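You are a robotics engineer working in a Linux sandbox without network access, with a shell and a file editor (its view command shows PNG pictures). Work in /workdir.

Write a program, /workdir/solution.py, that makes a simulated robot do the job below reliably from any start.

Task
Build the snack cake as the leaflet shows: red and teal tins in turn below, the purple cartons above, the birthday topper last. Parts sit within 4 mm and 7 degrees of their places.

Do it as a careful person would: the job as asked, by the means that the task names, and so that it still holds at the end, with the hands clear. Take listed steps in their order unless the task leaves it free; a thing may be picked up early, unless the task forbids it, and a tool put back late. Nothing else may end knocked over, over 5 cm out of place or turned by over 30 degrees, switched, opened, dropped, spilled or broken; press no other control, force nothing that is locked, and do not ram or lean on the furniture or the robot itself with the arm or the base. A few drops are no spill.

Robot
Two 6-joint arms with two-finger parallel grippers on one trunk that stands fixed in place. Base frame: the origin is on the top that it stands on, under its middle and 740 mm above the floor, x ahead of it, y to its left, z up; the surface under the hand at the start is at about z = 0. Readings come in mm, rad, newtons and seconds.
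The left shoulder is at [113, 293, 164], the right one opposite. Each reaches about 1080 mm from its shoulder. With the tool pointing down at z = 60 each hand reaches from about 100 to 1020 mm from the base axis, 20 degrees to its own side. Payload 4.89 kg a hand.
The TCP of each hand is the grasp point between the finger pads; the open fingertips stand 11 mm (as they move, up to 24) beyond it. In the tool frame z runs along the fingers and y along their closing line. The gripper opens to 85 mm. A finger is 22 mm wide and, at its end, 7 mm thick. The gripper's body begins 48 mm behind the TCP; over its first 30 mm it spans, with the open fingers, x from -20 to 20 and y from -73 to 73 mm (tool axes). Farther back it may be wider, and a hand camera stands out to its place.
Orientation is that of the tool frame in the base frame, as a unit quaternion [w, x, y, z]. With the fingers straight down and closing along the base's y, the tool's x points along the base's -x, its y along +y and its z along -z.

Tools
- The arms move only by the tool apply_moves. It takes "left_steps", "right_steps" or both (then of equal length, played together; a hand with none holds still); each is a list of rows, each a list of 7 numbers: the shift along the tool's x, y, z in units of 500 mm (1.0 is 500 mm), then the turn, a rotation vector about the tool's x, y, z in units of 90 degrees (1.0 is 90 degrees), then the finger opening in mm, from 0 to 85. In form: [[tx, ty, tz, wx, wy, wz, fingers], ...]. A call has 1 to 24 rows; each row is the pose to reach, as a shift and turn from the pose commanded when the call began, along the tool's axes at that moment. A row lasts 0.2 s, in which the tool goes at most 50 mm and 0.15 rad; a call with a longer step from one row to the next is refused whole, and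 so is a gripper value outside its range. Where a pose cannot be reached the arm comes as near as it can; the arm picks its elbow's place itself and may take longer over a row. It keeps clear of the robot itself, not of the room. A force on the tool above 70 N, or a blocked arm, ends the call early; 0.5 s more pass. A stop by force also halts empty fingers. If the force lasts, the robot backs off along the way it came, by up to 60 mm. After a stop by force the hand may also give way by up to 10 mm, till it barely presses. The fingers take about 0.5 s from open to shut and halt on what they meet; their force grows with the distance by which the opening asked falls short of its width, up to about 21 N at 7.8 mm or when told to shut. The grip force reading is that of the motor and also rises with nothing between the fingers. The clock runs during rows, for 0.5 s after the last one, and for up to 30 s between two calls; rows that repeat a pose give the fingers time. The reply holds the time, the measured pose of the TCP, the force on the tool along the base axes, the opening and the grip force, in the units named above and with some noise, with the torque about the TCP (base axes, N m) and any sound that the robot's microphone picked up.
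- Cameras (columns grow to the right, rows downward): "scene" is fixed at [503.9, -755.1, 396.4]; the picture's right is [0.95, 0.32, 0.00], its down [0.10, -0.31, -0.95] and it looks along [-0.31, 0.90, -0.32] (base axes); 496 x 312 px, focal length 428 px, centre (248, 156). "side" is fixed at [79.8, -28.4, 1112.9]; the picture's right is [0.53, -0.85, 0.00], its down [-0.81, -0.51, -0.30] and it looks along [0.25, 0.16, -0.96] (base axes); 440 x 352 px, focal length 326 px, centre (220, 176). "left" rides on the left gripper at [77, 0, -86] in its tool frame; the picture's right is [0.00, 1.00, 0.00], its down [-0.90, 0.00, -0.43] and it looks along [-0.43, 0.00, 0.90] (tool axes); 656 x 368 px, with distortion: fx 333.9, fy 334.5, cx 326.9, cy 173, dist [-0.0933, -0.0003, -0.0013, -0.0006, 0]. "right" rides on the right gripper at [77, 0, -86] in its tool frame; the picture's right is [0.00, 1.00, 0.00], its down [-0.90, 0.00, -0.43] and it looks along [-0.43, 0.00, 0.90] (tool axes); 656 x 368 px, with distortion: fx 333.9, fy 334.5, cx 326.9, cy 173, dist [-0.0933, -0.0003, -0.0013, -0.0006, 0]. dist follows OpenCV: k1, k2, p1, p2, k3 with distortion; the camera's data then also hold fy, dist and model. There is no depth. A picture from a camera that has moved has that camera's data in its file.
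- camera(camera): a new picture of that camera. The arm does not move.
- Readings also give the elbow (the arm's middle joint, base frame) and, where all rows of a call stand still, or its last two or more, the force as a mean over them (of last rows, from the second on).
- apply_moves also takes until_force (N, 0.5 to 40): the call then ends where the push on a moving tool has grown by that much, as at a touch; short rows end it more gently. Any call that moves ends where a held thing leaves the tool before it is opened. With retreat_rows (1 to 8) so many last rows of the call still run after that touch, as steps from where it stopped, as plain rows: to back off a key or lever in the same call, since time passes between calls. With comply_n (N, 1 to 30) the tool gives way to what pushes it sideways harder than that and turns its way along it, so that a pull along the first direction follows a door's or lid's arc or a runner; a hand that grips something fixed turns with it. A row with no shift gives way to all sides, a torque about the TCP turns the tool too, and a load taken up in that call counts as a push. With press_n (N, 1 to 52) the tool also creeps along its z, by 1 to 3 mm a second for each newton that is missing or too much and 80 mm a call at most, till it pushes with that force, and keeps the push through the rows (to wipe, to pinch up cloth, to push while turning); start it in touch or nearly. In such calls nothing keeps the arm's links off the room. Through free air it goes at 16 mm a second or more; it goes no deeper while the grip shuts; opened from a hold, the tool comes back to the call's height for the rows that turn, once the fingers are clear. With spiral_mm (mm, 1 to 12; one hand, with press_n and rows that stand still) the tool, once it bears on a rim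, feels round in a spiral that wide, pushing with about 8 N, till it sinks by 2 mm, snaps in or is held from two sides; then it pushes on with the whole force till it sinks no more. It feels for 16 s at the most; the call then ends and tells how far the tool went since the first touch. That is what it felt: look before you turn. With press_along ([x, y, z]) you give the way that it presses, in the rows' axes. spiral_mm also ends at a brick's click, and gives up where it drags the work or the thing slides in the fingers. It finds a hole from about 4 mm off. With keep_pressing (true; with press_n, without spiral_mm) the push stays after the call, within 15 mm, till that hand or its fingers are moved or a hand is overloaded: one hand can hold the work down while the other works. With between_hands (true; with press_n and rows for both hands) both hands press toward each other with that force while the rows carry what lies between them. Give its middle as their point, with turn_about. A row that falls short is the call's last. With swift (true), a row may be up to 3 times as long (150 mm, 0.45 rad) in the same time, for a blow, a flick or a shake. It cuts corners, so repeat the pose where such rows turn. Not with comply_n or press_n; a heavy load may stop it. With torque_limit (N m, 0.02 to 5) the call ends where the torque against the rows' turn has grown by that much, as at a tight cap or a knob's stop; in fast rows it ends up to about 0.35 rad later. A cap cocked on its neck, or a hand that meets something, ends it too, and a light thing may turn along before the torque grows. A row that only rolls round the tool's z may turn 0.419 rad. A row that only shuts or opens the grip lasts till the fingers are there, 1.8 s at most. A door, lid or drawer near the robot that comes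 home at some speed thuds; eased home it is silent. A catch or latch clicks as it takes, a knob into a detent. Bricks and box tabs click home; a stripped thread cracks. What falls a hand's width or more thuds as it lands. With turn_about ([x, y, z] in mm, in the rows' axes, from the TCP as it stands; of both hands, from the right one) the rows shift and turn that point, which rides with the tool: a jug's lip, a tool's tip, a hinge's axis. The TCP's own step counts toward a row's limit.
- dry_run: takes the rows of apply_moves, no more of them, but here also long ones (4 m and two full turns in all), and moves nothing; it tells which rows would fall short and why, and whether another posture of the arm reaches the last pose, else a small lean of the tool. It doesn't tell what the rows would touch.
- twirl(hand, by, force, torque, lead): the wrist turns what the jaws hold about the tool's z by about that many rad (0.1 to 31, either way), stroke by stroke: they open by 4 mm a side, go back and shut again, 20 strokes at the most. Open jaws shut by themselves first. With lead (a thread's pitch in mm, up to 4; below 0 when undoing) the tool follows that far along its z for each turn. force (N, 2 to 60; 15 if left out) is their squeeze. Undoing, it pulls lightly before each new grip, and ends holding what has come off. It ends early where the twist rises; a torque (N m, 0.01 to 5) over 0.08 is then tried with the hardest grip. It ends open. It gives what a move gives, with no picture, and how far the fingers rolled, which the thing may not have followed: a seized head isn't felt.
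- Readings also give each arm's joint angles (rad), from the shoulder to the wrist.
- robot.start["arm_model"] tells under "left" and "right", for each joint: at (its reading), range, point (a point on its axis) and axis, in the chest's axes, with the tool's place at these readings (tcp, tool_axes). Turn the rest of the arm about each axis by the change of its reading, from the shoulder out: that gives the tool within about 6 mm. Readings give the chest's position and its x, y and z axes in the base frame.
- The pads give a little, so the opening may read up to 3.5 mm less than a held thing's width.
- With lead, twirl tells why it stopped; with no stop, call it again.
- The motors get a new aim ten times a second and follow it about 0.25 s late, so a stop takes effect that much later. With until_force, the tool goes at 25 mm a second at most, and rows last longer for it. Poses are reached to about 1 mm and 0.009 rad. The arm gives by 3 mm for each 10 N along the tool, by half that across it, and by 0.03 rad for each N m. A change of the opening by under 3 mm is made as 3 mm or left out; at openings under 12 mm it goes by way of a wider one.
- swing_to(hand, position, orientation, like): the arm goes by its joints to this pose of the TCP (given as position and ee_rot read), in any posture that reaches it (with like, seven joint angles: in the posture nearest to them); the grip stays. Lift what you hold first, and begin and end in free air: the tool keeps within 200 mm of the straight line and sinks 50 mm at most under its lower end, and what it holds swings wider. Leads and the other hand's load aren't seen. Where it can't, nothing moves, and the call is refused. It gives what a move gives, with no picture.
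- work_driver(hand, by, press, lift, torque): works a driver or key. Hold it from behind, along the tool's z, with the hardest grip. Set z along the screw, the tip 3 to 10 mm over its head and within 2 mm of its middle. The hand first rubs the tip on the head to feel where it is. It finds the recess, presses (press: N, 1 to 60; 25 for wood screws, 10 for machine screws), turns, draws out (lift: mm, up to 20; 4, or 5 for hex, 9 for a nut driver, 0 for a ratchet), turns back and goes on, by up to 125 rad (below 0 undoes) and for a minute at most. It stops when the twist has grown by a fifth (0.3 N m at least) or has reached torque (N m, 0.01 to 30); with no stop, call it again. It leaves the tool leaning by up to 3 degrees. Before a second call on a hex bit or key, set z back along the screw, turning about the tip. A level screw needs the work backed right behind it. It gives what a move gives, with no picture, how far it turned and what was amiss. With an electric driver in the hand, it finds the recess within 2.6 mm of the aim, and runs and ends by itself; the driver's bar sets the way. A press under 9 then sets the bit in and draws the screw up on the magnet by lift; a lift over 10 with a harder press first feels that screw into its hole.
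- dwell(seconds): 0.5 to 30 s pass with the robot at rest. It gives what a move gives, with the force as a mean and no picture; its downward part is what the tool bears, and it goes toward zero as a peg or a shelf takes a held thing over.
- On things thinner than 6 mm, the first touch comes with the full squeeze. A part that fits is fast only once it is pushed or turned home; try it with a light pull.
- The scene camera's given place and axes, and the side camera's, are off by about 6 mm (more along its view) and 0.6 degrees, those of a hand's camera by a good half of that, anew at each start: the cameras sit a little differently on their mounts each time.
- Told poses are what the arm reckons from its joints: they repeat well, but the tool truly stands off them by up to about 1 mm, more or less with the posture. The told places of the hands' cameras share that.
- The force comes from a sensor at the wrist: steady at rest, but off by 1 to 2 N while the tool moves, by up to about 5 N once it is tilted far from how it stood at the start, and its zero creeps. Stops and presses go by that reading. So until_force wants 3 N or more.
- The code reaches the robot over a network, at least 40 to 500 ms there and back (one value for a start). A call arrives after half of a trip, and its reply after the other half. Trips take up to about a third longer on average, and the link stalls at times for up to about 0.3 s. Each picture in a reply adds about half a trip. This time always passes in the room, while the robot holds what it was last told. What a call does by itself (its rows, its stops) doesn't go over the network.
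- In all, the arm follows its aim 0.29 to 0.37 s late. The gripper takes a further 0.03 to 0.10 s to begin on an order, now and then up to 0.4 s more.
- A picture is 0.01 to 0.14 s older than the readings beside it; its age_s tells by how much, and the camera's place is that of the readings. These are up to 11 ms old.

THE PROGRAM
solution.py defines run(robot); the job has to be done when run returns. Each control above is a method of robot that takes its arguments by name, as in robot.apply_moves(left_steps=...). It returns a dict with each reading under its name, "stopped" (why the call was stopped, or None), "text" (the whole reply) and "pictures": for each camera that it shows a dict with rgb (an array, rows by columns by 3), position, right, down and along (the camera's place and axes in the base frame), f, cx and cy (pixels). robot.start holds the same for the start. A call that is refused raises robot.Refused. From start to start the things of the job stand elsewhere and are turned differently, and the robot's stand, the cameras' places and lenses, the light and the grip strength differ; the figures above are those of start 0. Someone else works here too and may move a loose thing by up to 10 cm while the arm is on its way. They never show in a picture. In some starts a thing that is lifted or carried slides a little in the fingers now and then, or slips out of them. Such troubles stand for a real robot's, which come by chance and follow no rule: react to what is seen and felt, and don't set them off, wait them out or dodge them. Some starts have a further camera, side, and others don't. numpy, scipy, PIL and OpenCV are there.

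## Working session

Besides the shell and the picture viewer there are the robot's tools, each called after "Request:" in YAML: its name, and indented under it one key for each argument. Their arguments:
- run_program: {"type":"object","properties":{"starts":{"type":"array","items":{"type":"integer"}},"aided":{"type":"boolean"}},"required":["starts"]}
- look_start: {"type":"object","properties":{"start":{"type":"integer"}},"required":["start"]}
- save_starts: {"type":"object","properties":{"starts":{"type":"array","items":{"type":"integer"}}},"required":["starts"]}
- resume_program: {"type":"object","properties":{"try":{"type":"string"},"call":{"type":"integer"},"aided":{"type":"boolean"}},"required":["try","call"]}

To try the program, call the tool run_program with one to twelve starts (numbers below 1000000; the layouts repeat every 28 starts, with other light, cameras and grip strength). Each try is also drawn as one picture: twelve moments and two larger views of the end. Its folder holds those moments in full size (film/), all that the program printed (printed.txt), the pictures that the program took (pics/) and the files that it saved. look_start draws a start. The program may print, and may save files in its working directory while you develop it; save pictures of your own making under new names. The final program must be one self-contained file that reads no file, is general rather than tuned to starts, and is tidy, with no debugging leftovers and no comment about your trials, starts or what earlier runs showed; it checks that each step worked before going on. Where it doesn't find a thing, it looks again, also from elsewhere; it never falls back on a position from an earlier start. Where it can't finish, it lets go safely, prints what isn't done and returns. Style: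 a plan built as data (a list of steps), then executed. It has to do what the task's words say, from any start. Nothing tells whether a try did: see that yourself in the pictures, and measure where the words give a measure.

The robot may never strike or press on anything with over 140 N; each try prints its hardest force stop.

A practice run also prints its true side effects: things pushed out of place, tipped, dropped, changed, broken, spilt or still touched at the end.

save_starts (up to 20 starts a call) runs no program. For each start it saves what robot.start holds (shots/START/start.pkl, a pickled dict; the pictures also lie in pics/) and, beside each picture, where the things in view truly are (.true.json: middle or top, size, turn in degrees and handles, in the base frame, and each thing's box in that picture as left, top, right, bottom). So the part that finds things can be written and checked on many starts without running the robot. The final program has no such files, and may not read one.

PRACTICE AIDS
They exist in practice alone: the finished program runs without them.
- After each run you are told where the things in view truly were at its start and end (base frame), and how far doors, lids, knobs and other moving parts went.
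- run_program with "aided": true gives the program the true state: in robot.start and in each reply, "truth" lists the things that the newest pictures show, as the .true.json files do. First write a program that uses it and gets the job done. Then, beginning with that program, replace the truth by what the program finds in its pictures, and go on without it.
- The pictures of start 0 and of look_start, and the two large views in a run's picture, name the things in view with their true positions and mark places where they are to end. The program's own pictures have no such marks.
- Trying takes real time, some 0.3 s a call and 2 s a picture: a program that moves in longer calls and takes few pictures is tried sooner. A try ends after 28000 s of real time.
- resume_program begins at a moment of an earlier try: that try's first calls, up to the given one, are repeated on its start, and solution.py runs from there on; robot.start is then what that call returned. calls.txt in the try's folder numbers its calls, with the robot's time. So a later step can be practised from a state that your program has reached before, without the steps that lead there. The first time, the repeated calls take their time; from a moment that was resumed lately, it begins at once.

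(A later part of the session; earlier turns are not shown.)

```bash
cd /workdir && cat src/50_arm.py
```

```text
# ---------------------------------------------------------------- moving the arms

ROOM_FROM, ROOM_TO = np.array([-480, -720, -99]), np.array([672, 1100, 690])
TRAVEL_ROOM, SNUG_ROOM, NO_POSTURE = 14.0, 2.0, -999.0
LIMB_ROOM, SELF_ROOM = np.array([2.0, 4, 10, 10]), 12.0
FIRM_SQUEEZE, SPARE_OPENING = 8.0, 14.0
FELT, RECOGNISED = 0.45, 0.27
CARRYING_PACE = 24.0
JOINT_WEIGHTS = np.array([50, 40, 30, 20, 20, 8])
AIM_GRAIN = np.array([0.6, 0.6, 0.6, 0.005, 0.005, 0.005])


class Trouble(Exception):
    """Something did not go as it should; the message says what."""


def nearest(solids, centres, radii, cap=40.0):
    """Distance, up to cap, of spheres (n, m, 3) with radii (m) from the nearest solid."""
    points, radii = centres.reshape(-1, 3), np.tile(radii, len(centres))
    gaps = np.full(len(points), cap, float)
    for solid in solids:
        extent = abs(solid.frame[:3, :3]) @ solid.half + cap
        near = np.flatnonzero(abs(points[:, 2] - solid.frame[2, 3]) < extent[2] + radii)
        near = near[(abs(points[near, :2] - solid.frame[:2, 3]) - extent[:2]).max(1) < radii[near]]
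        gaps[near] = np.minimum(gaps[near], solid.distance(points[near]) - radii[near])
    return gaps.reshape(centres.shape[:2])


def passable(margins, room):
    """How many postures in a row can be passed; a margin that begins too small has to grow."""
    needed = np.minimum((room, room, 0, 0), margins[:1] - 1 + np.arange(len(margins))[:, None])
    blocked = ((margins < needed) | (margins == NO_POSTURE)).any(1)
    return blocked.argmax() if blocked.any() else len(margins)


def stretch(start, goal):
    """Close-set postures on the joints' straight way from start to goal."""
    return np.linspace(start, goal, int(abs(goal - start) @ JOINT_WEIGHTS) + 2)


def rod(a, b, radius):
    x, y, z = b - a
    turn = Rotation.from_euler("ZY", (math.atan2(y, x), math.atan2(math.hypot(x, y), z)))
    return drum(2 * radius, -radius, norm(b - a) + radius, at=pose(a, turn.as_matrix()))


class Arm:
    """One arm with its hand and camera. While it carries load, grip is the load's pose in it."""

    def __init__(self, cell, side):
        self.cell, self.side = cell, side
        self.linkage = Linkage(cell.reading["arm_model"][side], cell.reading["chest position"])
        self.camera, self.misses = Camera(), []
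        self.aim, self.opening, self.span = self.pose, WIDE_OPEN, WIDE_OPEN
        self.load = self.grip = self.portrait = None
        self.tracked = False

    def read(self, name):
        return np.array(self.cell.reading[f"{self.side}_{name}"], float)

    @property
    def pose(self):
        turn = Rotation.from_quat(np.roll(self.read("ee_rot"), -1))
        return pose(self.read("position"), turn.as_matrix())

    @property
    def joints(self):
        return np.delete(self.read("joint angles"), 2)

    @property
    def gap(self):
        return float(np.clip(self.read("finger_gap"), 0, WIDE_OPEN))

    @property
    def other(self):
        return next(arm for arm in self.cell.arms if arm.side != self.side)

    def solids(self, q):
        tools, rods = self.linkage.layout(q)
        return ([rod(*ends, radius + SELF_ROOM) for ends, radius in zip(rods[0], ROD_RADII)]
                + [box(190, 180, -150, 35, at=tools[0] @ pose((20, 0, 0)))])

    def beads(self, q, gap, cargo=None):
        """Centres (n, m, 3), radii and limbs of spheres that cover the arm, its hand and cargo."""
        tools, rods = self.linkage.layout(q)
        centres, radii, limb = rod_beads(rods)
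        hand = hand_beads(gap)
        if cargo is not None:
            hand = np.vstack([hand, np.c_[cargo, np.zeros(len(cargo))]])
        placed = hand[:, :3] @ tools[:, :3, :3].transpose(0, 2, 1) + tools[:, None, :3, 3]
        return np.hstack([centres, placed]), np.r_[radii, hand[:, 3]], np.r_[limb, [HAND] * len(hand)]

    def margins(self, q, gap=None, cargo=None, ignore=None, alone=False, floor=0.0):
        """For each posture, four measures of room.

        They are: from the hand with its cargo points to the things, and to the floor; what the
        links have to spare from the things, and the whole arm from the robot and the walls.
        With alone, the other arm is taken to have made way.
        """
        result, real = np.full((len(q), 4), NO_POSTURE), ~np.isnan(q).any(1)
        if not real.any():
            return result
        rods = self.linkage.layout(q[real])[1]
        centres, radii, limb = self.beads(q[real], self.span if gap is None else gap, cargo)
        gaps = nearest(self.cell.obstacles(ignore, self.load), centres, radii)
        heights, hand = centres[..., 2] - radii, limb == HAND
        links = np.minimum(gaps, heights)[:, ~hand] - LIMB_ROOM[limb[~hand]]
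        spare = [np.minimum(centres - self.cell.room_from(), ROOM_TO - centres).min(2) - radii]
        other = self.other.linkage.foot + ([] if alone else self.other.solids(self.other.joints))
        for body, far in ((self.cell.fixtures + other, limb >= UPPER), (self.linkage.foot, limb >= WRIST)):
            spare.append(nearest(body, centres[:, far], radii[far]) - SELF_ROOM)
        for k in np.flatnonzero(ROD_LIMBS < WRIST):
            far = limb >= max(ROD_LIMBS[k] + 2, WRIST)
            apart = rod_distance(centres[:, far], rods[:, k, 0], rods[:, k, 1])
            spare.append(apart - radii[far] - ROD_RADII[k] - SELF_ROOM)
        result[real] = np.c_[gaps[:, hand].min(1), heights[:, hand].min(1) - floor,
                             links.min(1), np.hstack(spare).min(1)]
        return result

    def room(self, q, *details, **named):
        """The hand's room in each posture; negative where the rest of the arm has none."""
        hand, rest = self.margins(q, *details, **named).reshape(-1, 2, 2).min(2).T
        return np.where(rest < 0, rest, hand)

    def cargo(self):
        if self.load is None:
            return None
        return carried(self.grip, np.vstack([s.skin() for s in self.load.kind.hull]))

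    def travel_room(self, q):
        """The room for travelling, which is done above anything that may stand on the table."""
        return self.room(q, cargo=self.cargo(), floor=self.cell.clutter_height())

    def advance(self, start, goal):
        """The postures on the joints' straight way from start to goal, as far as it is free."""
        q = stretch(start, goal)
        margins = self.margins(q, cargo=self.cargo(), floor=self.cell.clutter_height())
        margins[np.isnan(self.linkage.joints(self.linkage.layout(q)[0])).any(1)] = NO_POSTURE
        return q[:passable(margins, TRAVEL_ROOM)]

    def joins(self, start, goal):
        way = self.advance(start, goal)
        return len(way) > 0 and np.allclose(way[-1], goal)

    def detour(self, starts, goals):
        """Postures that lead from one of starts to one of goals, by two growing random trees."""
        rng, trees = np.random.default_rng(0), ([[q] for q in starts], [[q] for q in goals])

        def grow(tree, target):
            path = min(tree, key=lambda p: abs(p[-1] - target) @ JOINT_WEIGHTS)
            way = self.advance(path[-1], target)
            if len(way) > 1:
                tree.append(path + [way[-1] if np.allclose(way[-1], target) else way[len(way) // 2]])
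                return tree[-1]
            return path

        for k in range(300):
            target = starts[-1] + rng.random(6) * (goals[-1] - starts[-1]) + rng.normal(0, 0.4, 6)
            one = grow(trees[k % 2], target)
            two = grow(trees[1 - k % 2], one[-1])
            if np.allclose(one[-1], two[-1]):
                path = (one + two[-2::-1])[::-1 if k % 2 else 1]
                for index in range(len(path) - 2, 0, -1):
                    if self.joins(path[index - 1], path[index + 1]):
                        del path[index]
                return path
        raise Trouble(f"the {self.side} arm has no free way")

    def exits(self, start, cramped=False):
        """Postures on a straight way up from a pose, from which the hand can travel.

        With cramped, if there are none, the highest one in which it is free of the things.
        """
        out, highest = (start[:3, 3] - self.linkage.shoulder) * (1, 1, 0), np.zeros((0, 6))
        for way in (UP, -start[:3, 2], UP + 0.25 * out / norm(out), UP + 0.6 * out / norm(out)):
            q = self.linkage.joints([shifted(start, far * way) for far in range(0, 330, 10)])
            q = q[:passable(self.margins(q, cargo=None if way is UP else self.cargo()), SNUG_ROOM)]
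            free = q[self.travel_room(q) >= TRAVEL_ROOM]
            if len(free):
                return free
            if cramped and not len(highest):
                highest = q[self.margins(q, cargo=self.cargo())[:, 0] >= SNUG_ROOM][-1:]
        return highest

    def shut_pans(self, things):
        """The turns of the shoulder at which it would brush one of the things."""
        q = np.tile(self.joints, (120, 1))
        q[:, 0] = np.linspace(*self.linkage.limits[0], len(q))
        centres, radii, limb = rod_beads(self.linkage.layout(q)[1])
        solids, low = [solid for thing in things for solid in thing.solids("hull")], limb == SHOULDER
        return q[nearest(solids, centres[:, low], radii[low]).min(1) < LIMB_ROOM[SHOULDER], 0]

    def free_pans(self):
        """The range through which the shoulder can turn."""
        shut, now = self.shut_pans(self.cell.things), self.joints[0]
        return max(shut[shut < now - 0.06], default=-9), min(shut[shut > now + 0.06], default=9)

    def route(self, start, goal):
        """Legs between two poses: straight out, across by the joints, and straight in."""
        starts, goals = self.exits(start, True), self.exits(goal)
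        if not (len(starts) and len(goals)) or self.room(self.linkage.joints(goal))[0] < -1:
            raise Trouble(f"the {self.side} arm can't reach")
        heights = [self.linkage.layout(q)[0][:, 2, 3] for q in (starts, goals)]
        for height in (0, max(heights[0][0], heights[1][0]), 220, 270, 320, 360):
            path = [q[abs(z - height).argmin()] for q, z in zip((starts, goals), heights)]
            if self.joins(*path):
                break
        else:
            path = self.detour(starts[::3], goals[::3])
        legs = [list(self.linkage.layout(stretch(a, b))[0]) for a, b in zip(path, path[1:])]
        return [between(start, legs[0][0]), *legs, between(legs[-1][-1], goal)]

    def rows(self, poses, opening):
        steps = np.array([change(pose(), inverse(self.aim) @ T) for T in poses])
        for before, turn in zip(steps[:, 3:], steps[1:, 3:]):
            other_way = turn * (1 - 2 * np.pi / max(norm(turn), 1e-6))
            if norm(other_way - before) < norm(turn - before):
                turn[:] = other_way
        rows = np.c_[steps[:, :3] / 500, steps[:, 3:] / (np.pi / 2), [max(opening, 0)] * len(steps)]
        return {self.side + "_steps": rows.tolist()}

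    def rehearse(self, legs, opening):
        """Whether the robot's own check lets the arm pass along the legs."""
        poses = [leg[len(leg) * k // 3 - 1] for leg in legs if len(leg) > 2 for k in (1, 2, 3)]
        try:
            verdict = self.cell.robot.dry_run(**self.rows(poses[:24], opening))["text"]
        except self.cell.robot.Refused:
            log("noway refused")
            return True
        if "fall short" in verdict: log("noway dry", len(poses), verdict[:200])
        return "fall short" not in verdict

    def play(self, poses, **options):
        """Runs one row for each pose; returns why the call was stopped, if it was."""
        try:
            self.cell.reading = self.cell.robot.apply_moves(**self.rows(poses, self.opening), **options)
        except self.cell.robot.Refused as refusal:
            raise Trouble(f"a move was refused: {refusal}") from refusal
        stopped = self.cell.reading["stopped"]
        self.aim = self.pose if stopped or "press_n" in options else poses[-1]
        return stopped

    def follow(self, legs, pace=42.0, **options):
        """Goes along legs of close-set poses, coming to rest at the end of each.

        Returns whether it got to the end; only with until_force it may stop before.
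        """
        rows, last, pace = [], self.aim, min(pace, CARRYING_PACE) if self.load else pace
        for leg in legs:
            if len(leg) < 2 or abs(change(leg[0], leg[-1]) * (1, 1, 1, 99, 99, 99)).max() < 0.01:
                continue
            for here, ahead in zip(leg, leg[1:]):
                step = change(last, ahead)
                if norm(step[:3]) > pace or norm(step[3:]) > min(pace / 80, 0.14):
                    rows, last = rows + [here], here
            rows, last = rows + [leg[-1]] * 3, leg[-1]
        for k in range(0, len(rows), 21):
            stopped = self.play(rows[k:k + 21], **options)
            if stopped and "until_force" in options:
                log("  stop", k, stopped[:90])
                return False
            if stopped:
                raise Trouble(f"the {self.side} arm was stopped: {stopped}")
        off = change(self.pose, self.aim)
        self.aim = nudged(self.pose, np.clip(off, -AIM_GRAIN, AIM_GRAIN))
        if norm(off[:3]) > 4 or norm(off[3:]) > 0.04:
            self.misses.append(last)
            raise Trouble(f"the {self.side} arm fell short")
        return True

    def go(self, goal):
        self.follow(self.route(self.aim, goal))

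    def open_among(self, poses):
        return np.reshape(poses, (-1, 4, 4))[self.travel_room(self.linkage.joints(poses)) >= TRAVEL_ROOM]

    def go_to_any(self, goals):
        """Goes to the first of the poses that is free and has a free way, if there is one."""
        for goal in self.open_among(goals)[:4]:
            try:
                legs = self.route(self.aim, goal)
            except Trouble:
                continue
            return self.follow(legs)
        return False

    def perches(self):
        """Postures to wait in, with the hand high above the table."""
        low, high = np.clip(self.free_pans(), -2.3, 1.2)
        return np.array([(pan, lift, bend, lift + bend, np.pi / 2, 0)
                         for pan in np.linspace(low + 0.08, high - 0.08, 11)
                         for lift, bend in ((0, 1.65), (-0.3, 1.9), (-0.55, 2.05))])

    def retire(self):
        """Goes to the nearest perch that is well away from all things."""
        q = self.perches()
        q = q[self.travel_room(q) > 2 * TRAVEL_ROOM]
        self.go_to_any(self.linkage.layout(q[np.argsort(abs(q - self.joints) @ JOINT_WEIGHTS)])[0])

    def make_way(self, poses):
        """Goes aside from where the other arm will be at these tool poses, if it can."""
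        busy = self.other.linkage.joints(poses)
        busy = busy[~np.isnan(busy).any(1)]
        passing = (busy + np.vstack([self.other.joints, busy])[:-1]) / 2
        centres, radii, _ = self.other.beads(np.vstack([busy, passing]), WIDE_OPEN)
        q = self.perches()
        q = np.vstack([self.joints, q[self.travel_room(q) >= TRAVEL_ROOM]])
        apart = np.array([nearest(self.solids(posture), centres, radii, 110) for posture in q])
        cost = norm(110 - apart.min(1), axis=1) + abs(q - q[0]) @ JOINT_WEIGHTS
        cost[apart[:, :len(busy)].min((1, 2), initial=99) < SELF_ROOM] = np.inf
        better = np.argsort(cost)[:(cost < cost[0]).sum()]
        return self.go_to_any(self.linkage.layout(q)[0][better]) or cost[0] < np.inf

    def glide(self, goals, pace=25.0, **options):
        """Goes straight from each pose to the next."""
        legs = [between(a, b, min(8.0, pace / 3)) for a, b in zip([self.aim, *goals], goals)]
        return self.follow(legs, pace, **options)

    def withdraw(self):
        """Lifts the hand from among the things."""
        for q in self.exits(self.aim, True)[:1]:
            self.glide(self.linkage.layout(q)[0], 42)

    def fingers(self, opening):
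        self.opening = opening
        self.play([self.aim] * 2)
        self.span = self.gap

    def close_on(self, width, light):
        """Grips, and tells whether it holds a thing that wide.

        With light, a force, it feels its way to that. It asks for no opening that lies a whole
        millimetre under the one at which the fingers would halt, as they then drive on.
        """
        opening = width - (1 if light else FIRM_SQUEEZE)
        self.fingers(opening)
        for attempt in range(10 * bool(light)):
            force = self.read("grasp_force")
            log("  touch", width - opening, self.gap, force)
            if force > light * (1 - attempt / 14):
                break
            opening = min(opening, self.gap - (0.8 if force < FELT else 0.3))
            self.fingers(width + 4)
            self.fingers(opening)
        log("  gap", self.gap, self.read("grasp_force"))
        return self.holds() and abs(self.gap + 1 - width) < 4.5

    def holds(self):
        """Whether the fingers press on something; a faint force is read several times."""
        forces = [self.read("grasp_force")]
        while self.load and len(forces) < 6 and np.mean(forces) < 1.5 * FELT:
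            self.cell.reading = self.cell.robot.dwell(seconds=0.5)
            forces.append(self.read("grasp_force"))
        if len(forces) > 1: log("  forces", np.array(forces + [0] * (len(forces) == 6)))
        return np.mean(forces) > FELT and self.gap > max(self.span - 2.5, 2)

    def let_go(self):
        self.load = None
        self.fingers(min(self.gap + SPARE_OPENING, WIDE_OPEN))

    def outlook(self):
        """A view with nothing but the fingers in it, to judge where to look from."""
        picture = self.cell.robot.start["pictures"][self.side]
        return View(picture, self.camera, self.gap, np.zeros((0, 4)))

    def look(self):
        """Takes a picture with this hand's camera, and measures in it how the load is held."""
        beads = []
        for arm in self.cell.arms:
            centres, radii, limb = arm.beads(arm.joints, arm.gap)
            beads.append(np.c_[centres[0], radii + 8][(limb < HAND) | (arm is not self)])
        picture = self.cell.robot.camera(camera=self.side)["pictures"][self.side]
        view = View(picture, self.camera, self.gap, np.vstack(beads))
        self.cell.views.append(view)
        if len(self.camera.table) < 9000:
            self.camera.balance(view, (view.free > 0) & ~covered(view, self.cell.things))
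        if self.load:
            grip, score = self.portrait.match(view, self.grip, self.cell.besides(self.load))
            log("  load", score, change(self.grip, grip), self.read("grasp_force"))
            self.tracked = score > RECOGNISED and self.holds()
            self.grip = grip if self.tracked else self.grip
            self.load.pose = view.tool @ self.grip
        return view
```

```bash
cd /workdir && cat src/90_build.py
```

```text
# ---------------------------------------------------------------- building

GRIPPED = np.array([1, 1, 0.1, 0, 0, 0.05])
IN_SOCKET = np.array([0.8, 0.8, 0.5, 0.003, 0.003, 0.02])
IN_PLACE = np.array([0.7, 0.7, 0.5, 0.015, 0.015, 0.05])
CAKE_SLACK = np.array([3, 3, 1, 0, 0, 0.04])
TOUCH, SEATED, SIDE_REACH, MAX_SETBACKS = 6.0, 3.5, 0.6, 20


def is_seated(seat, at, step):
    """Whether a part at this pose sits in its socket."""
    mouth = pose(step.depth * UP)
    x, y, z = change(seat @ mouth, at @ mouth)[:3]
    turn = wrapped(heading(inverse(seat) @ at), step.kind.period or 1)
    return math.hypot(x, y) < 4.5 and abs(z) < SEATED and lean(at) < 5.5 and abs(turn) < 6


class Builder:
    def __init__(self, robot, plan):
        self.cell = Cell(robot, [LEAFLET, BOARD] + [step.kind for step in plan])
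        self.plan, self.board, self.cake = plan, Thing(BOARD, pose()), self.cell.lost[1]
        self.set_aside, self.doubted, self.prepared = [], [], False

    @property
    def parts(self):
        """What the cake is made of so far, in the board's frame."""
        return [self.board] + [step.part for step in self.plan if step.part]

    def base(self, step):
        return next(part for part in self.parts if part.kind is step.base)

    def seat(self, step):
        """Where a step's part belongs; as far as its play allows, square with the board."""
        base = self.base(step).pose
        return self.cake.pose @ base @ step.seat @ around(0, -np.clip(heading(base), -step.play, step.play))

    def prepare(self):
        cell = self.cell
        cell.survey()
        if cell.lost:
            cell.search()
        for arm in cell.arms:
            cell.calibrate(arm)
        cell.refine()
        if self.cake.pose[1, 0] > 0:
            self.cake.pose = self.cake.pose @ pose(turn=spin("z", 180))
        self.prepared = True

    # -- choosing

    def first_workable(self, things, seat, rise):
        """The best grasp that brings one of the things to a seat, or None.

        A thing that a shoulder could get in the way of is preferred.
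        """
        shoulder = self.cell.nearest_arm(self.cake.pose[:3, 3]).linkage.shoulder

        def rank(grasp):
            x, y, _ = (grasp.thing.pose[:3, 3] - shoulder) * np.sign(shoulder)
            return grasp.cost - 6 * max(math.atan2(y, x), 0)

        offers = heapq.merge(*(grasps(self.cell.arms, thing, seat) for thing in things), key=rank)
        return next((grasp for grasp in itertools.islice(offers, 16) if self.has_way(grasp, rise)), None)

    def has_way(self, grasp, rise):
        arm, thing = grasp.arm, grasp.thing
        taking, setting = thing.pose @ grasp.tool, grasp.seat @ grasp.tool
        upper = carried(grasp.seat, (thing.kind.holds[0][2] - 8) * UP[None])
        if not in_sight((setting @ CAMERA)[:3, 3], upper, [self.cake]).all():
            return False
        if not arm.other.make_way([taking, shifted(taking, 110 * UP), shifted(setting, 110 * UP), setting]):
            log("noway", thing.kind.name, arm.side, 180 - lean(grasp.tool), "other")
            return False
        trial = copy.copy(arm)
        try:
            trial.span = grasp.width + SPARE_OPENING
            legs = trial.route(arm.aim, taking)
            trial.span = grasp.width
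            trial.load, trial.grip = thing, inverse(grasp.tool)
            legs += trial.route(taking, shifted(setting, rise * UP))
        except Trouble as trouble:
            log("noway", thing.kind.name, arm.side, 180 - lean(grasp.tool), trouble)
            return False
        return arm.rehearse(legs, grasp.width + SPARE_OPENING)

    def free_spots(self, thing):
        """Upright poses on open table, out of the shoulders' way, for putting a thing aside."""
        cell, spots = self.cell, table_grid(30)
        room = nearest(cell.obstacles(thing), spots[:, None] + 20 * UP, np.zeros(1), 200)[:, 0]
        room -= thing.kind.tell.half[0]
        reach = np.array([norm(spots - arm.linkage.shoulder * (1, 1, 0), axis=1) for arm in cell.arms])
        known = [t.pose[1, 3] for t in cell.things + [thing] if t.kind.holds or t is self.cake]
        usable = ((room > 25) & (reach.min(0) > 260) & (spots[:, 0] > 120) & (spots[:, 0] < 520)
                  & (spots[:, 1] > min(*known, -300)) & (spots[:, 1] < max(*known, 300)))
        merit = np.minimum(room, 80) - 0.2 * np.maximum(reach.max(0) - 650, 0) - 0.02 * reach.max(0)
        chosen = []
        for k in np.flatnonzero(usable)[np.argsort(-merit[usable])]:
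            if all(norm(spots[k] - spot) > 90 for spot in [*chosen, thing.pose[:3, 3]]):
                chosen.append(spots[k])
        return [pose(spot) for spot in chosen[:4]]

    def hindrances(self, step):
        """Parts whose moving might open a way to do a step."""
        cell, wanted = self.cell, self.cell.all(step.kind)

        def feasible():
            return any(next(grasps(cell.arms, thing, self.seat(step)), None) for thing in wanted)

        hubs = [thing.pose[:3, 3] for thing in wanted] + [arm.linkage.shoulder for arm in cell.arms]
        others = [thing for thing in cell.things if thing.kind.holds and thing not in wanted]
        others.sort(key=lambda thing: norm(hubs - thing.pose[:3, 3], axis=1).min())
        for thing in () if feasible() else others:
            cell.things.remove(thing)
            helps = feasible()
            cell.things.append(thing)
            if helps:
                yield thing
        yield from wanted

    def stranded(self):
        """Parts that a shoulder could not turn to any more, with the lower storey in its way."""
        if any(step.part for step in self.plan):
            return []
        storey = assembly([Thing(step.kind, step.seat) for step in self.plan if step.base is BOARD])
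        arm = self.cell.nearest_arm(self.cake.pose[:3, 3])
        limit = max(arm.shut_pans([Thing(storey, self.cake.pose)]), default=-9) - SIDE_REACH
        return [thing for thing in self.cell.things if thing.kind.holds and thing.kind is not PILLAR
                and arm.linkage.facing(thing.pose[:3, 3]) < limit]

    def beds(self, thing, spots):
        """Poses on the spots in which a fallen thing could be laid, to be stood up from there."""
        for spot, rest, turn in itertools.product(spots[:2], thing.kind.rests, range(0, 360, 90)):
            bed = spot @ around(0, turn) @ rest
            if any(grasps(self.cell.arms, Thing(thing.kind, bed), spot)):
                yield bed

    def aside(self, things):
        """A grasp that puts one of the things on a free spot, upright if it can; or None."""
        for thing in things:
            if thing.kind is TOPPER or self.set_aside.count(thing) > 3 * (thing.fallen or thing.astray):
                continue
            spots = self.free_spots(thing)
            for seat in itertools.chain(spots, self.beds(thing, spots) if thing.fallen else ()):
                grasp = self.first_workable([thing], seat, 25)
                if grasp:
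                    return grasp
        return None

    def choose(self, steps):
        """A step and a grasp for it; failing that, no step and a grasp that puts a part aside."""
        upset = [thing for thing in self.cell.things if thing.fallen or thing.astray]
        grasp = self.aside(upset + self.stranded())
        if grasp:
            return None, grasp
        shoulder = self.cell.nearest_arm(self.cake.pose[:3, 3]).linkage.shoulder
        steps = sorted(steps, key=lambda step: -norm(self.seat(step)[:3, 3] - shoulder))
        for step in steps:
            grasp = self.first_workable(self.cell.all(step.kind), self.seat(step), step.depth + 8)
            if grasp:
                return step, grasp
        grasp = self.aside(self.hindrances(steps[0]))
        if grasp:
            return None, grasp
        for thing in self.cell.all(steps[0].kind):
            self.cell.review(self.cell.close_up(thing), thing.pose[:3, 3])
        raise Trouble(f"no arm can bring the {steps[0].kind.name} to its place")

    # -- taking

    def reach_for(self, grasp):
        """Looks at a part from close by, and brings the open fingers round it."""
        arm, thing, cell = grasp.arm, grasp.thing, self.cell
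        arm.withdraw()
        arm.fingers(grasp.width + SPARE_OPENING)
        view = cell.vantage(arm, thing, thing.pose @ grasp.tool @ pose(-70 * UP))
        if thing not in cell.review(view, thing.pose[:3, 3]) + cell.lost + self.doubted:
            self.doubted.append(thing)
            cell.lose(thing, 1)
        if cell.lost:
            raise Trouble("a part is not where it was")
        legs = arm.route(arm.aim, thing.pose @ grasp.tool)
        arm.follow(legs[:-1])
        if not arm.follow(legs[-1:], 12, until_force=6):
            self.back_off(grasp, "the hand met something on its way down")
        cell.review(arm.look(), thing.pose[:3, 3])
        if thing in cell.lost or norm(change(arm.aim, thing.pose @ grasp.tool)[:3]) > 4:
            raise Trouble("the part is not between the fingers")
        if norm(change(arm.aim, thing.pose @ grasp.tool)[:3]) > 0.5:
            arm.glide([shifted(arm.aim, arm.aim[:3, 1] * carried(inverse(arm.aim), (thing.pose @ grasp.tool)[:3, 3])[1])], 4)

    def back_off(self, grasp, reason):
        """Gives up a grasp that failed; the part has to be found anew."""
        arm = grasp.arm
        arm.misses.append(grasp.thing.pose @ grasp.tool)
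        arm.fingers(grasp.width + SPARE_OPENING)
        arm.withdraw()
        self.cell.lose(grasp.thing)
        raise Trouble(reason)

    def take(self, grasp):
        arm, thing, cell = grasp.arm, grasp.thing, self.cell
        self.reach_for(grasp)
        if not arm.close_on(grasp.width, thing.kind.soft):
            self.back_off(grasp, f"the fingers did not close on the {thing.kind.name}")
        view = arm.look()
        across = carried(inverse(view.tool), (thing.pose @ grasp.tool)[:3, 3])[1]
        thing.pose = shifted(thing.pose, -across * view.tool[:3, 1])
        cell.measure(thing, view, GRIPPED, reach=5)
        log("  gripped", thing.pose[:3, 3], heading(thing.pose))
        arm.load, arm.grip, thing.astray = thing, inverse(view.tool) @ thing.pose, False
        arm.portrait = Portrait(view, thing, cell.besides(thing))

    # -- setting down

    def check_cake(self, step, view):
        """Measures where the cake stands, and then the step's base on it."""
        cake, base, before = self.cake, self.base(step), self.cake.pose
        share, count = fit([cake], [view], self.cell.things, CAKE_SLACK)
        log("  cake", (share, count), change(before, cake.pose))
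        if count < 40 or share < 0.4:
            cake.pose = before
        if count > 100 and share < 0.25:
            self.cell.lose(cake)
            raise Trouble("the cake has been moved")
        if base.kind is not BOARD:
            rest = Thing(assembly([part for part in self.parts if part is not base]), cake.pose)
            trial = Thing(base.kind, cake.pose @ base.pose)
            scene = [rest] + [thing for thing in self.cell.things if thing is not cake]
            share, count = fit([trial], [view], scene, IN_SOCKET, reach=5)
            log("  base", (share, count), change(cake.pose @ base.pose, trial.pose))
            if count > 40 and share > 0.5:
                base.pose = inverse(cake.pose) @ trial.pose
                cake.kind = assembly(self.parts)

    def take_aim(self, arm, step, view):
        if not arm.tracked:
            raise Trouble(f"the {step.kind.name} has slipped")
        self.check_cake(step, view)

    def tipped_ways(self, arm, step, seat):
        """Tool poses that bring a tipped load into its seat; the roomiest ways first.

        It dips its lowest corner into the socket, leans it on the wall and rights itself.
        """
        foot, rim, cargo = step.kind.hull[0], step.depth, arm.cargo()
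        if foot.round:
            sides = [spin("z", angle)[:, 0] for angle in range(0, 360, 45)]
        else:
            sides = [np.array([x, y, 0]) for x in (-1, 1) for y in (-1, 1)]
        stages = ((-2.5, rim + 4.5, 1), (-2.5, rim - 1.5, 1), (1.3, rim - 2.5, 1), (1, rim - 4, 0), (0, -1.5, 0))
        ways = [[seat @ pose(side * (foot.half + out) + height * UP,
                             Rotation.from_rotvec(share * step.tip * np.cross(UP, side), True).as_matrix())
                 @ pose(-side * foot.half) @ inverse(arm.grip) for out, height, share in stages]
                for side in sides]
        top = cargo[carried(inverse(arm.grip), cargo)[:, 2] > 30]
        rooms = np.array([arm.room(arm.linkage.joints(way[:3]), cargo=top).min() for way in ways])
        return [ways[k] for k in np.argsort(-rooms)[:max((rooms > 1).sum(), 1)]]

    def lower(self, arm, step, seat, attempt):
        """Brings the load from just above its seat down into it."""
        if step.tip:
            ways = self.tipped_ways(arm, step, seat)
            arm.glide(ways[attempt % len(ways)], 3, until_force=TOUCH)
            return
        seat = shifted(seat, (0, 0, 3, -3)[attempt] * arm.aim[:3, 0] * (1, 1, 0))
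        way = [shifted(seat, height * UP) @ inverse(arm.grip) for height in (step.depth + 4, -2.5)]
        arm.glide(way, 3, until_force=TOUCH)
        if (arm.pose @ arm.grip)[2, 3] - seat[2, 3] > SEATED and arm.holds():
            down = [float(x) for x in arm.aim[:3, :3].T @ -UP]
            stopped = arm.play([arm.aim] * 3, press_n=TOUCH, spiral_mm=4, press_along=down)
            log("  spiral", change(seat, arm.pose @ arm.grip), stopped)

    def insert(self, step, grasp):
        arm, cell, thing = grasp.arm, self.cell, grasp.thing
        turn = around(0, heading(inverse(self.seat(step)) @ grasp.seat))
        if step.kind.period:
            turn = min(alike(step.kind), key=lambda t: abs(wrapped(heading(t) - heading(turn))))

        def tool(offset):
            return self.seat(step) @ turn @ offset @ inverse(arm.grip)

        def is_home():
            arm.look()
            log("  in", change(self.seat(step) @ turn, thing.pose), arm.read("force"))
            return arm.tracked and is_seated(self.seat(step), thing.pose, step)

        for attempt in range(4):
            self.take_aim(arm, step, cell.vantage(arm, self.cake, tool(pose((step.depth + 18) * UP))))
            arm.go(tool(pose((step.depth + 8) * UP)))
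            self.take_aim(arm, step, arm.look())
            self.lower(arm, step, self.seat(step) @ turn, attempt)
            if is_home():
                break
            foot = carried(inverse(self.seat(step)), thing.pose[:3, 3])
            if arm.tracked and foot[2] < step.depth - 3 and norm(foot[:2]) < 4:
                arm.glide([tool(pose(foot[2] * UP)), tool(pose(-1.5 * UP))], 3, until_force=TOUCH)
                if is_home():
                    break
            arm.glide([shifted(arm.aim, (step.depth + 12) * UP)], 8)
        else:
            raise Trouble(f"the {step.kind.name} does not go into its place")
        arm.let_go()
        cell.things.remove(thing)
        self.enter(step, self.seat(step))
        self.inspect(arm, step)

    def enter(self, step, at):
        """Notes that a step's part sits at this pose, or with None that it does not."""
        step.part = None if at is None else Thing(step.kind, inverse(self.cake.pose) @ at)
        self.cake.kind = assembly(self.parts)

    def sits(self, step, view):
        """Whether a view leaves no doubt that a step's part is in its place."""
        rest = Thing(assembly([part for part in self.parts if part is not step.part]), self.cake.pose)
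        trial = Thing(step.kind, self.cake.pose @ step.part.pose)
        share, count = fit([trial], [view], [rest, *self.cell.besides(self.cake)], IN_PLACE, reach=5)
        log("  placed", step.kind.name, (share, count), change(self.seat(step), trial.pose))
        return count < 30 or share > 0.35 and is_seated(self.seat(step), trial.pose, step)

    def inspect(self, arm, step):
        """Checks a part that was just let go, and the others of its stage."""
        doubtful = [other for other in self.plan if other.part and other.stage == step.stage]
        view = self.cell.vantage(arm, Thing(step.kind, self.seat(step)), arm.aim @ pose(-60 * UP))
        for suspect in [other for other in doubtful if not self.sits(other, view)]:
            part = Thing(suspect.kind, self.seat(suspect))
            if not any(self.sits(suspect, self.cell.close_up(part)) for _ in range(2)):
                self.cell.lose(part, 3)
                self.enter(suspect, None)
                raise Trouble(f"the {suspect.kind.name} did not stay in its place")

    def put_down(self, arm, seat):
        """Sets the load on the table."""
        thing, cell = arm.load, self.cell
        arm.go(shifted(seat, 25 * UP) @ inverse(arm.grip))
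        arm.look()
        arm.glide([shifted(seat, -2 * UP) @ inverse(arm.grip)], 4, until_force=4)
        arm.look()
        log("  down", change(seat, thing.pose))
        arm.let_go()
        thing.pose = seat
        cell.review(cell.vantage(arm, thing, arm.aim @ pose(-60 * UP)), seat[:3, 3])

    def feel(self, arm):
        """Notes if a load has fallen out of a hand, and opens fingers that have nothing to hold."""
        if arm.load and not arm.holds():
            arm.load.pose = arm.pose @ arm.grip
            self.cell.lose(arm.load)
            arm.let_go()
        elif not arm.load and arm.holds():
            arm.let_go()

    def unload(self, arm):
        """Sets a part that a hand still holds on the table: upright, or else as it is held."""
        held = pose(turn=(arm.pose @ arm.grip)[:3, :3])
        lowest = min(solid.moved(held).skin()[:, 2].min() for solid in arm.load.kind.hull)
        for rest in (around(0, heading(held)), shifted(held, -lowest * UP)):
            seats = [spot @ around(0, turn) @ rest
                     for spot in self.free_spots(arm.load) for turn in (0, 45, -45, 90, -90, 180)]
            tools = [seat @ inverse(arm.grip) for seat in seats]
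            costs = strain(arm, tools, arm.gap, None, arm.free_pans()) if seats else [np.inf]
            if min(costs) < np.inf:
                arm.other.make_way([tools[np.argmin(costs)]])
                return self.put_down(arm, seats[np.argmin(costs)])
        raise Trouble("there is no place to put the part down")

    # -- the whole job

    def open_steps(self):
        todo = [step for step in self.plan if not step.part]
        return [step for step in todo if step.stage == todo[0].stage]

    def recover(self):
        """After a setback: finds what is lost, frees the hands, and notes what fell into place."""
        for arm in self.cell.arms:
            self.feel(arm)
        if self.cell.lost:
            self.cell.search()
        for arm in self.cell.arms:
            if arm.load:
                self.unload(arm)
        for step in self.open_steps():
            for thing in self.cell.all(step.kind):
                if not step.part and is_seated(self.seat(step), thing.pose, step):
                    self.cell.things.remove(thing)
                    self.enter(step, self.seat(step))

    def advance(self):
        """Does the next step, or what has to be done to make it possible."""
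        cell = self.cell
        if not self.prepared:
            self.prepare()
        self.recover()
        if not self.open_steps():
            return True
        step, grasp = self.choose(self.open_steps())
        log("==", grasp.thing.kind.name, bool(step), grasp.arm.side, grasp.cost, 180 - lean(grasp.tool), cell.reading["clock"])
        self.take(grasp)
        if step:
            self.insert(step, grasp)
            self.set_aside.clear()
        else:
            self.put_down(grasp.arm, grasp.seat)
            self.set_aside.append(grasp.thing)
        return bool(step)

    def leave(self, arm):
        """Frees a hand and takes it clear of the work."""
        for _ in range(3):
            try:
                self.feel(arm)
                if arm.load:
                    self.unload(arm)
                return arm.retire()
            except Trouble as trouble:
                print(f"While leaving: {trouble}.")

    def build(self):
        setbacks = 0
        while self.open_steps() and setbacks < MAX_SETBACKS:
            try:
                setbacks += not self.advance()
            except Trouble as trouble:
                log("TROUBLE", trouble)
                print(f"Setback: {trouble}.")
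                setbacks += 1
        for arm in self.cell.arms:
            self.leave(arm)
        missing = [step.kind.name for step in self.plan if not step.part]
        print("Not in place: " + ", ".join(missing) + "." if missing else "The cake is built.")
        log("END", missing, self.cell.reading["clock"])


def run(robot):
    Builder(robot, make_plan()).build()
```

```bash
cd /workdir && cat src/00_head.py src/10_maths.py src/20_parts.py src/30_body.py src/80_plan.py
```

```text
"""Builds the snack cake that the leaflet shows."""
import copy
import heapq
import itertools
import math
from dataclasses import dataclass, field, replace

import cv2
import numpy as np
from numpy.linalg import norm
from scipy import ndimage
from scipy.spatial.transform import Rotation
# ---------------------------------------------------------------- poses

UP = np.array([0.0, 0.0, 1.0])


def spin(axis, degrees):
    return Rotation.from_euler(axis, degrees, degrees=True).as_matrix()


def pose(at=(0, 0, 0), turn=None):
    """A 4 x 4 pose from a place (mm) and a rotation matrix."""
    T = np.eye(4)
    T[:3, 3] = at
    if turn is not None:
        T[:3, :3] = turn
    return T


def inverse(T):
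    return pose(-T[:3, :3].T @ T[:3, 3], T[:3, :3].T)


def carried(T, points):
    return points @ T[:3, :3].T + T[:3, 3]


def shifted(T, by):
    return pose(T[:3, 3] + by, T[:3, :3])


def nudged(T, delta):
    """T shifted by delta[:3] and turned about its own origin by delta[3:]."""
    return pose(T[:3, 3] + delta[:3], Rotation.from_rotvec(delta[3:]).as_matrix() @ T[:3, :3])


def change(A, B):
    """The nudge that takes pose A to pose B."""
    return np.r_[B[:3, 3] - A[:3, 3], Rotation.from_matrix(B[:3, :3] @ A[:3, :3].T).as_rotvec()]


def between(A, B, step=8.0):
    """Poses along the straight way from A to B, both included."""
    delta = change(A, B)
    count = int(max(norm(delta[:3]), 150 * norm(delta[3:])) / step) + 1
    return [nudged(A, delta * k / count) for k in range(count + 1)]


def heading(T):
    return math.degrees(math.atan2(T[1, 0], T[0, 0]))


def lean(T):
    return math.degrees(math.acos(np.clip(T[2, 2], -1, 1)))


def wrapped(angle, period=360.0):
    return (angle + period / 2) % period - period / 2
# ---------------------------------------------------------------- shapes of the things

@dataclass(eq=False)
class Solid:
    """A box, or a cylinder along its own z; with a bore it is an open socket."""
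    round: bool
    half: np.ndarray
    frame: np.ndarray
    paint: tuple = ("dark", "dark")
    bore: np.ndarray = None

    def moved(self, T):
        return Solid(self.round, self.half, T @ self.frame, self.paint, self.bore)

    def distance(self, points):
        """Signed distance of points from the filled solid."""
        p = np.abs((points - self.frame[:3, 3]) @ self.frame[:3, :3])
        if self.round:
            d = np.stack([np.hypot(p[:, 0], p[:, 1]) - self.half[0], p[:, 2] - self.half[2]], 1)
        else:
            d = p - self.half
        return norm(np.maximum(d, 0), axis=1) + np.minimum(d.max(1), 0)

    def skin(self, step=12.0):
        """Points on the outline of the solid."""
        x, y, z = (np.linspace(-h, h, int(2 * h / step) + 2) for h in self.half)
        if self.round:
            angles = np.linspace(0, 2 * np.pi, int(6.3 * self.half[0] / step) + 4, endpoint=False)
            ring = self.half[0] * np.c_[np.cos(angles), np.sin(angles)]
        else:
            ring = [(a, b) for a in x for b in y if abs(a) == x[-1] or abs(b) == y[-1]]
        return carried(self.frame, np.array([(a, b, c) for a, b in ring for c in z]))


def box(width, depth, z0, z1, paint="dark", at=None, bore=None, is_round=False):
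    frame = (pose() if at is None else at) @ pose((0, 0, (z0 + z1) / 2))
    paint = (paint, paint) if isinstance(paint, str) else paint
    bore = None if bore is None else np.array([*bore, z1 - z0]) / 2
    return Solid(is_round, np.array([width, depth, z1 - z0]) / 2, frame, paint, bore)


def drum(diameter, z0, z1, paint="dark", at=None, bore=None):
    return box(diameter, diameter, z0, z1, paint, at, bore and (bore, bore), True)


def around(radius, angle, z=0.0):
    return pose(turn=spin("z", angle)) @ pose((radius, 0, z))


@dataclass(eq=False)
class Kind:
    """A sort of thing. Its frame lies in the middle of its foot, z up.

    looks: its coloured solids; hull: the solids that hands keep clear of;
    tell: the solid by whose colour it is found;
    period: the turn about z after which it looks the same (0: any);
    holds: (turn of the closing line from y, width, height of the pads' middle, shift along x);
    rests: the poses, besides upright, in which it can lie on the table;
    tilt: the hand's lean about its closing line that shows the held thing best;
    faced: it has a front that should keep facing the same way;
    soft: if a hard grip would dent it, the light force that carries it;
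    foot: the height of its frame as it stands ready;
    middle: the height at which it is taken when it has fallen over.
    """
    name: str
    looks: list
    hull: list
    tell: Solid
    period: float
    holds: tuple = ()
    rests: tuple = ()
    tilt: float = 0.0
    faced: bool = False
    soft: float = 0.0
    foot: float = 0.0
    middle: float = 0.0


def on_side(axis, degrees, half_width, half_length):
    return pose((0, 0, half_width), spin(axis, degrees)) @ pose((0, 0, -half_length))


def tin(colour):
    looks = [drum(41.4, 0, 10, "white"), drum(41.4, 10, 76.5, colour),
             drum(41.4, 76.5, 82.7, "white"), drum(41.7, 82.7, 89, colour)]
    return Kind(colour + " tin", looks, [drum(42, 0, 89)], drum(42, 10, 89, colour), 0,
                ((0, 42, 75, 0),), (on_side("y", 90, 21, 44.5),), soft=1.7, middle=50)


DISC = ("gold", "pink")
TIN_ANGLES, CARTON_ANGLES = range(0, 360, 60), range(0, 360, 90)
TOPPER_DISC = pose((0, 0, 72), spin("x", 90))
SHEET = pose(turn=spin("y", 27)) @ pose((2, 0, 0))

BOARD = Kind(
    "board",
    [drum(199.6, 0, 16, DISC), box(39, 39, 16, 38.3, "white", bore=(31.4, 31.4))]
    + [drum(49.4, 16, 28.3, "white", around(68, a), 43.3) for a in TIN_ANGLES],
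    [drum(200, 0, 16), drum(186, 16, 28), box(39, 39, 16, 38)],
    drum(200, 12, 16, "gold"), 180)
PILLAR = Kind(
    "pillar", [box(30, 30, 0, 90, "white"), box(15.8, 15.8, 90, 101, "wood")],
    [box(30, 30, 0, 90), box(16, 16, 90, 104)], box(16, 16, 90, 103, "wood"), 90,
    ((0, 30, 76, 0),), (on_side("y", 90, 15, 52),), middle=60)
RED_TIN, TEAL_TIN = tin("red"), tin("teal")
MIDDLE_TIER = Kind(
    "middle tier",
    [drum(144, 0, 6, DISC), box(26, 26, 6, 70, "white"), box(15.8, 15.8, 70, 80, "wood")]
    + [box(27.1, 43.3, 6, 16.1, "white", around(50, a), (21.3, 37.1)) for a in CARTON_ANGLES],
    [drum(144, 0, 6), box(26, 26, 6, 70), box(16, 16, 70, 83)]
    + [box(27, 43, 6, 16, at=around(50, a)) for a in CARTON_ANGLES],
    drum(144, 2, 6, "gold"), 90, ((0, 26, 52, 0),))
CARTON = Kind(
    "carton", [box(35.7, 19.6, 0, 62, "purple")], [box(36, 20, 0, 62)],
    box(36, 20, 0, 62, "purple"), 180,
    ((0, 20, 48, 0), (90, 36, 48, 0), (0, 20, 48, 7), (0, 20, 48, -7)),
    (on_side("y", 90, 18, 31), on_side("x", 90, 10, 31)), soft=1.2, middle=36)
TOP_TIER = Kind(
    "top tier", [drum(92, 0, 6, DISC), box(26, 26, 6, 21, "white"), drum(19.8, 21, 44.3, "pink")],
    [drum(92, 0, 6), box(26, 26, 6, 21), drum(20, 21, 44)], drum(92, 2, 6, "gold"), 90,
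    ((0, 26, 27, 0),))
TOPPER = Kind(
    "topper", [drum(63.8, -2.3, 2.3, "yellow", TOPPER_DISC), drum(5, 0, 41, "wood")],
    [drum(64, -2.5, 2.5, at=TOPPER_DISC), drum(5, 0, 41)],
    drum(64, -2.5, 2.5, "gold", TOPPER_DISC), 180, ((0, 5, 84, 0),), tilt=-30, faced=True, foot=5)
HOLDER = Kind("holder", [box(60, 50, 0, 30, "wood")], [box(60, 50, 0, 30)], None, 180)
TOPPER_IN_HOLDER = replace(TOPPER, looks=TOPPER.looks + [box(60, 50, -5, 25, "wood")])
LEAFLET = Kind(
    "leaflet", [box(2, 420, 0, 297, "paper", SHEET)],
    [box(6, 434, 0, 299, at=SHEET), box(120, 434, 0, 140, at=pose((135, 0, 0)))],
    box(2, 420, 0, 297, "paper", SHEET), 360)


@dataclass(eq=False)
class Thing:
    """A thing and its pose; astray, it leans or lies on other things."""
    kind: Kind
    pose: np.ndarray
    astray: bool = False

    @property
    def fallen(self):
        return lean(self.pose) > 20

    def solids(self, which):
        return [s.moved(self.pose) for s in getattr(self.kind, which)]


def assembly(parts):
    """The kind of a board with parts on it; these are things in the board's frame."""
    return replace(BOARD, name="cake", period=360,
                   looks=[solid for part in parts for solid in part.solids("looks")],
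                   hull=[solid for part in parts for solid in part.solids("hull")])
# ---------------------------------------------------------------- the robot's body

UPPER_ARM, FOREARM, WRIST_OFFSET, WRIST_LINK, HAND_LENGTH = 425.0, 392.0, 134.0, 100.0, 242.0
TOOL_DOWN = np.diag([-1.0, 1.0, -1.0])
CAMERA = pose((76.8, 0, -87.1), spin("y", -25.486) @ spin("z", 90))
WIDE_OPEN, PAD_LENGTH = 85.0, 37.5
SHOULDER, UPPER, LOWER, WRIST, HAND = range(5)
RODS = np.array([(SHOULDER, 60, 4), (SHOULDER, 87, 3), (UPPER, 52, 9), (UPPER, 84, 3),
                 (LOWER, 64, 3), (LOWER, 42, 10), (LOWER, 54, 3),
                 (WRIST, 48, 4), (WRIST, 46, 5), (WRIST, 43, 5)])
ROD_LIMBS, ROD_RADII, ROD_BEADS = RODS.T
MAST = drum(66, 40, 700, at=pose((0, 0, 90), spin("y", -15)))
MAST_FOOT = [drum(100, 0, 47), drum(84, 47, 80), box(187, 58, 78, 101, at=pose((-23.5, 0, 0))),
             drum(46, 0, 40, at=pose((0, 0, 90), spin("y", -15)))]


def fingertip(gap):
    """How far the fingertips stand beyond the TCP at this opening."""
    return min(24.0, math.sqrt(57.15 ** 2 - (gap / 2 - 4.9) ** 2) - 32.0)


def hand_beads(gap):
    """Spheres (x, y, z, radius; tool frame) that cover the hand."""
    tip, inner = fingertip(gap), gap / 2
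    knuckle, elbow = np.array([inner + 26, tip - 47]), np.array([57 + gap / 10, -62 - gap / 3.5])
    finger = [(x, inner + y, tip - z, 0) for x in (-11, -4, 4, 11)
              for y, z in ((0, 0), (7, 0), (13, 7), (0, 12), (13, 20), (0, 25), (14, 33))]
    for x in (-7, 7):
        finger += [(x, inner + 8, tip - 43, 7), (x, inner + 17, tip - 45, 7)]
        finger += [(x, *(knuckle + (elbow - knuckle) * k / 4), 8) for k in range(5)]
        finger += [(1.7 * x, (inner + 21) / 2, (tip - 125) / 2, 8)]
    body = [(0, y, z, 21) for y in (-22, 0, 22) for z in (-68, -88)]
    body += [(0, 0, -122, 42), (80, 0, -98, 22), (55, 0, -112, 12), (-43, 0, -94, 18),
             (-43, 0, -110, 18)]
    return np.array(finger + [(x, -y, z, r) for x, y, z, r in finger] + body, float)


def finger_solids(gap):
    """The fingers as they stand in the hand camera's way (tool frame)."""
    tip, solids = fingertip(gap), []
    for side in (-1, 1):
        solids += [box(24, 14, tip - 40, tip + 1, at=pose((0, side * (gap / 2 + 6.5), 0))),
                   box(40, 44, tip - 80, tip - 37, at=pose((0, side * (gap / 2 + 15), 0)))]
    return solids


def rod_distance(points, a, b):
    """Distance of points (n, m, 3) from the segments a-b (n, 3)."""
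    p, d = points - a[:, None], (b - a)[:, None]
    t = np.clip((p * d).sum(2) / (d * d).sum(2), 0, 1)
    return norm(p - t[..., None] * d, axis=2)


class Linkage:
    """Kinematics of one arm; the left one is the mirror image of the right one."""

    def __init__(self, model, chest):
        self.shoulder = np.array(model["point"][0]) + chest
        self.mirror = np.array([1.0, model["axis"][0][2], 1.0])
        self.limits = np.delete(np.array(model["range"]), 2, 0) + (0.04, -0.04)
        at = pose((*self.shoulder[:2], 0))
        self.foot = [drum(170, 0, 80, at=at), drum(146, 80, 245, at=at)]

    def facing(self, point):
        """The turn of the shoulder with which the hand hangs over a point."""
        x, y, _ = (point - self.shoulder) * self.mirror
        return math.atan2(y, x) - math.asin(min(WRIST_OFFSET / math.hypot(x, y), 1))

    def joints(self, poses):
        """Joint angles (n, 6) for tool poses; rows of nan where there are none."""
        T = np.asarray(poses).reshape(-1, 4, 4)
        R = T[:, :3, :3] * self.mirror * self.mirror[:, None]
        wrist = (T[:, :3, 3] - self.shoulder) * self.mirror - HAND_LENGTH * R[:, :, 2]
        with np.errstate(invalid="ignore"):
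            radial = np.sqrt(wrist[:, 0] ** 2 + wrist[:, 1] ** 2 - WRIST_OFFSET ** 2)
            pan = np.arctan2(wrist[:, 1], wrist[:, 0]) - np.arctan2(WRIST_OFFSET, radial)
            c, s, R = np.cos(pan)[:, None], np.sin(pan)[:, None], R @ TOOL_DOWN
            x, y, z = c * R[:, 0] + s * R[:, 1], c * R[:, 1] - s * R[:, 0], R[:, 2]
            pitch, roll = np.arctan2(x[:, 2], z[:, 2]), np.arcsin(-y[:, 2])
            out = radial - WRIST_LINK * np.cos(pitch)
            up = wrist[:, 2] + WRIST_LINK * np.sin(pitch)
            bend = np.arccos((out ** 2 + up ** 2 - UPPER_ARM ** 2 - FOREARM ** 2)
                             / (2 * UPPER_ARM * FOREARM))
            lift = np.arctan2(out, up) - np.arctan2(FOREARM * np.sin(bend),
                                                    UPPER_ARM + FOREARM * np.cos(bend))
        q = np.c_[pan, lift, bend, lift + bend - pitch, np.pi / 2 - roll,
                  -np.arctan2(y[:, 0], y[:, 1])]
        fine = ((q > self.limits[:, 0]) & (q < self.limits[:, 1])).all(1)
        q[~(fine & (bend > 0.3) & (abs(roll) < 1.15) & (radial > 50))] = np.nan
        return q

    def layout(self, q):
        """Tool poses (n, 4, 4) and the ends of the arm's rods (n, 10, 2, 3) for joint angles."""
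        pan, lift, bend, wrist1, wrist2, wrist3 = np.atleast_2d(q).T[:, :, None]
        pitch = lift + bend - wrist1
        out = np.c_[np.cos(pan), np.sin(pan), 0 * pan]
        side = np.cross(UP, out)
        R = Rotation.from_euler("z", pan) * Rotation.from_euler(
            "YXZ", np.c_[pitch, np.pi / 2 - wrist2, -wrist3])
        R = R.as_matrix() @ TOOL_DOWN
        elbow = UPPER_ARM * (np.sin(lift) * out + np.cos(lift) * UP)
        wrist = elbow + FOREARM * (np.sin(lift + bend) * out + np.cos(lift + bend) * UP)
        ahead, knee = np.cos(pitch) * out - np.sin(pitch) * UP, wrist + WRIST_OFFSET * side
        hub, along = knee + WRIST_LINK * ahead, R[:, :, 2]
        upper = [136 * side + share * elbow for share in (0, 0.14, 0.86, 1)]
        lower = [7 * side + elbow + share * (wrist - elbow) for share in (0, 0.2, 0.85, 1)]
        rods = [(38 * side, upper[0]), *zip(upper, upper[1:]), *zip(lower, lower[1:]),
                (wrist + 40 * side, knee), (knee - 10 * ahead, knee + 110 * ahead),
                (hub - 30 * along, hub + 100 * along)]
        T = np.tile(np.eye(4), (len(R), 1, 1))
        T[:, :3, :3] = R * self.mirror * self.mirror[:, None]
        T[:, :3, 3] = (hub + HAND_LENGTH * along) * self.mirror + self.shoulder
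        return T, np.array(rods).transpose(2, 0, 1, 3) * self.mirror + self.shoulder


def rod_beads(rods):
    """Centres (n, m, 3), radii and limbs of spheres that cover the rods."""
    rod = np.repeat(np.arange(len(RODS)), ROD_BEADS)
    t = np.concatenate([np.linspace(0, 1, n) for n in ROD_BEADS])[:, None]
    return rods[:, rod, 0] * (1 - t) + rods[:, rod, 1] * t, ROD_RADII[rod], ROD_LIMBS[rod]
# ---------------------------------------------------------------- the plan

@dataclass(eq=False)
class Step:
    """Set a part on its base. Steps of one stage may come in any order.

    seat: its pose in the base's frame; depth: how far it goes in;
    tip: by how many degrees it is tipped to find its socket, if it is too soft to feel for it;
    play: by how many degrees it can be turned in its seat;
    part: once it sits, the part in the board's frame.
    """
    stage: int
    kind: Kind
    base: Kind
    seat: np.ndarray
    depth: float
    tip: float = 0.0
    play: float = 0.0
    part: Thing = None


def make_plan():
    return [
        Step(1, PILLAR, BOARD, pose(16 * UP), depth=22),
        *(Step(2, TEAL_TIN if k % 2 else RED_TIN, BOARD, around(68, angle, 16), depth=10.5, tip=12)
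          for k, angle in enumerate(TIN_ANGLES)),
        Step(3, MIDDLE_TIER, PILLAR, pose(89.7 * UP), depth=14, play=1.5),
        *(Step(4, CARTON, MIDDLE_TIER, around(50, angle, 6) @ around(0, 90), depth=10, tip=10)
          for angle in CARTON_ANGLES),
        Step(5, TOP_TIER, MIDDLE_TIER, pose(69.6 * UP), depth=13, play=1.5),
        Step(6, TOPPER, TOP_TIER, pose(20 * UP), depth=24, play=10),
    ]
```

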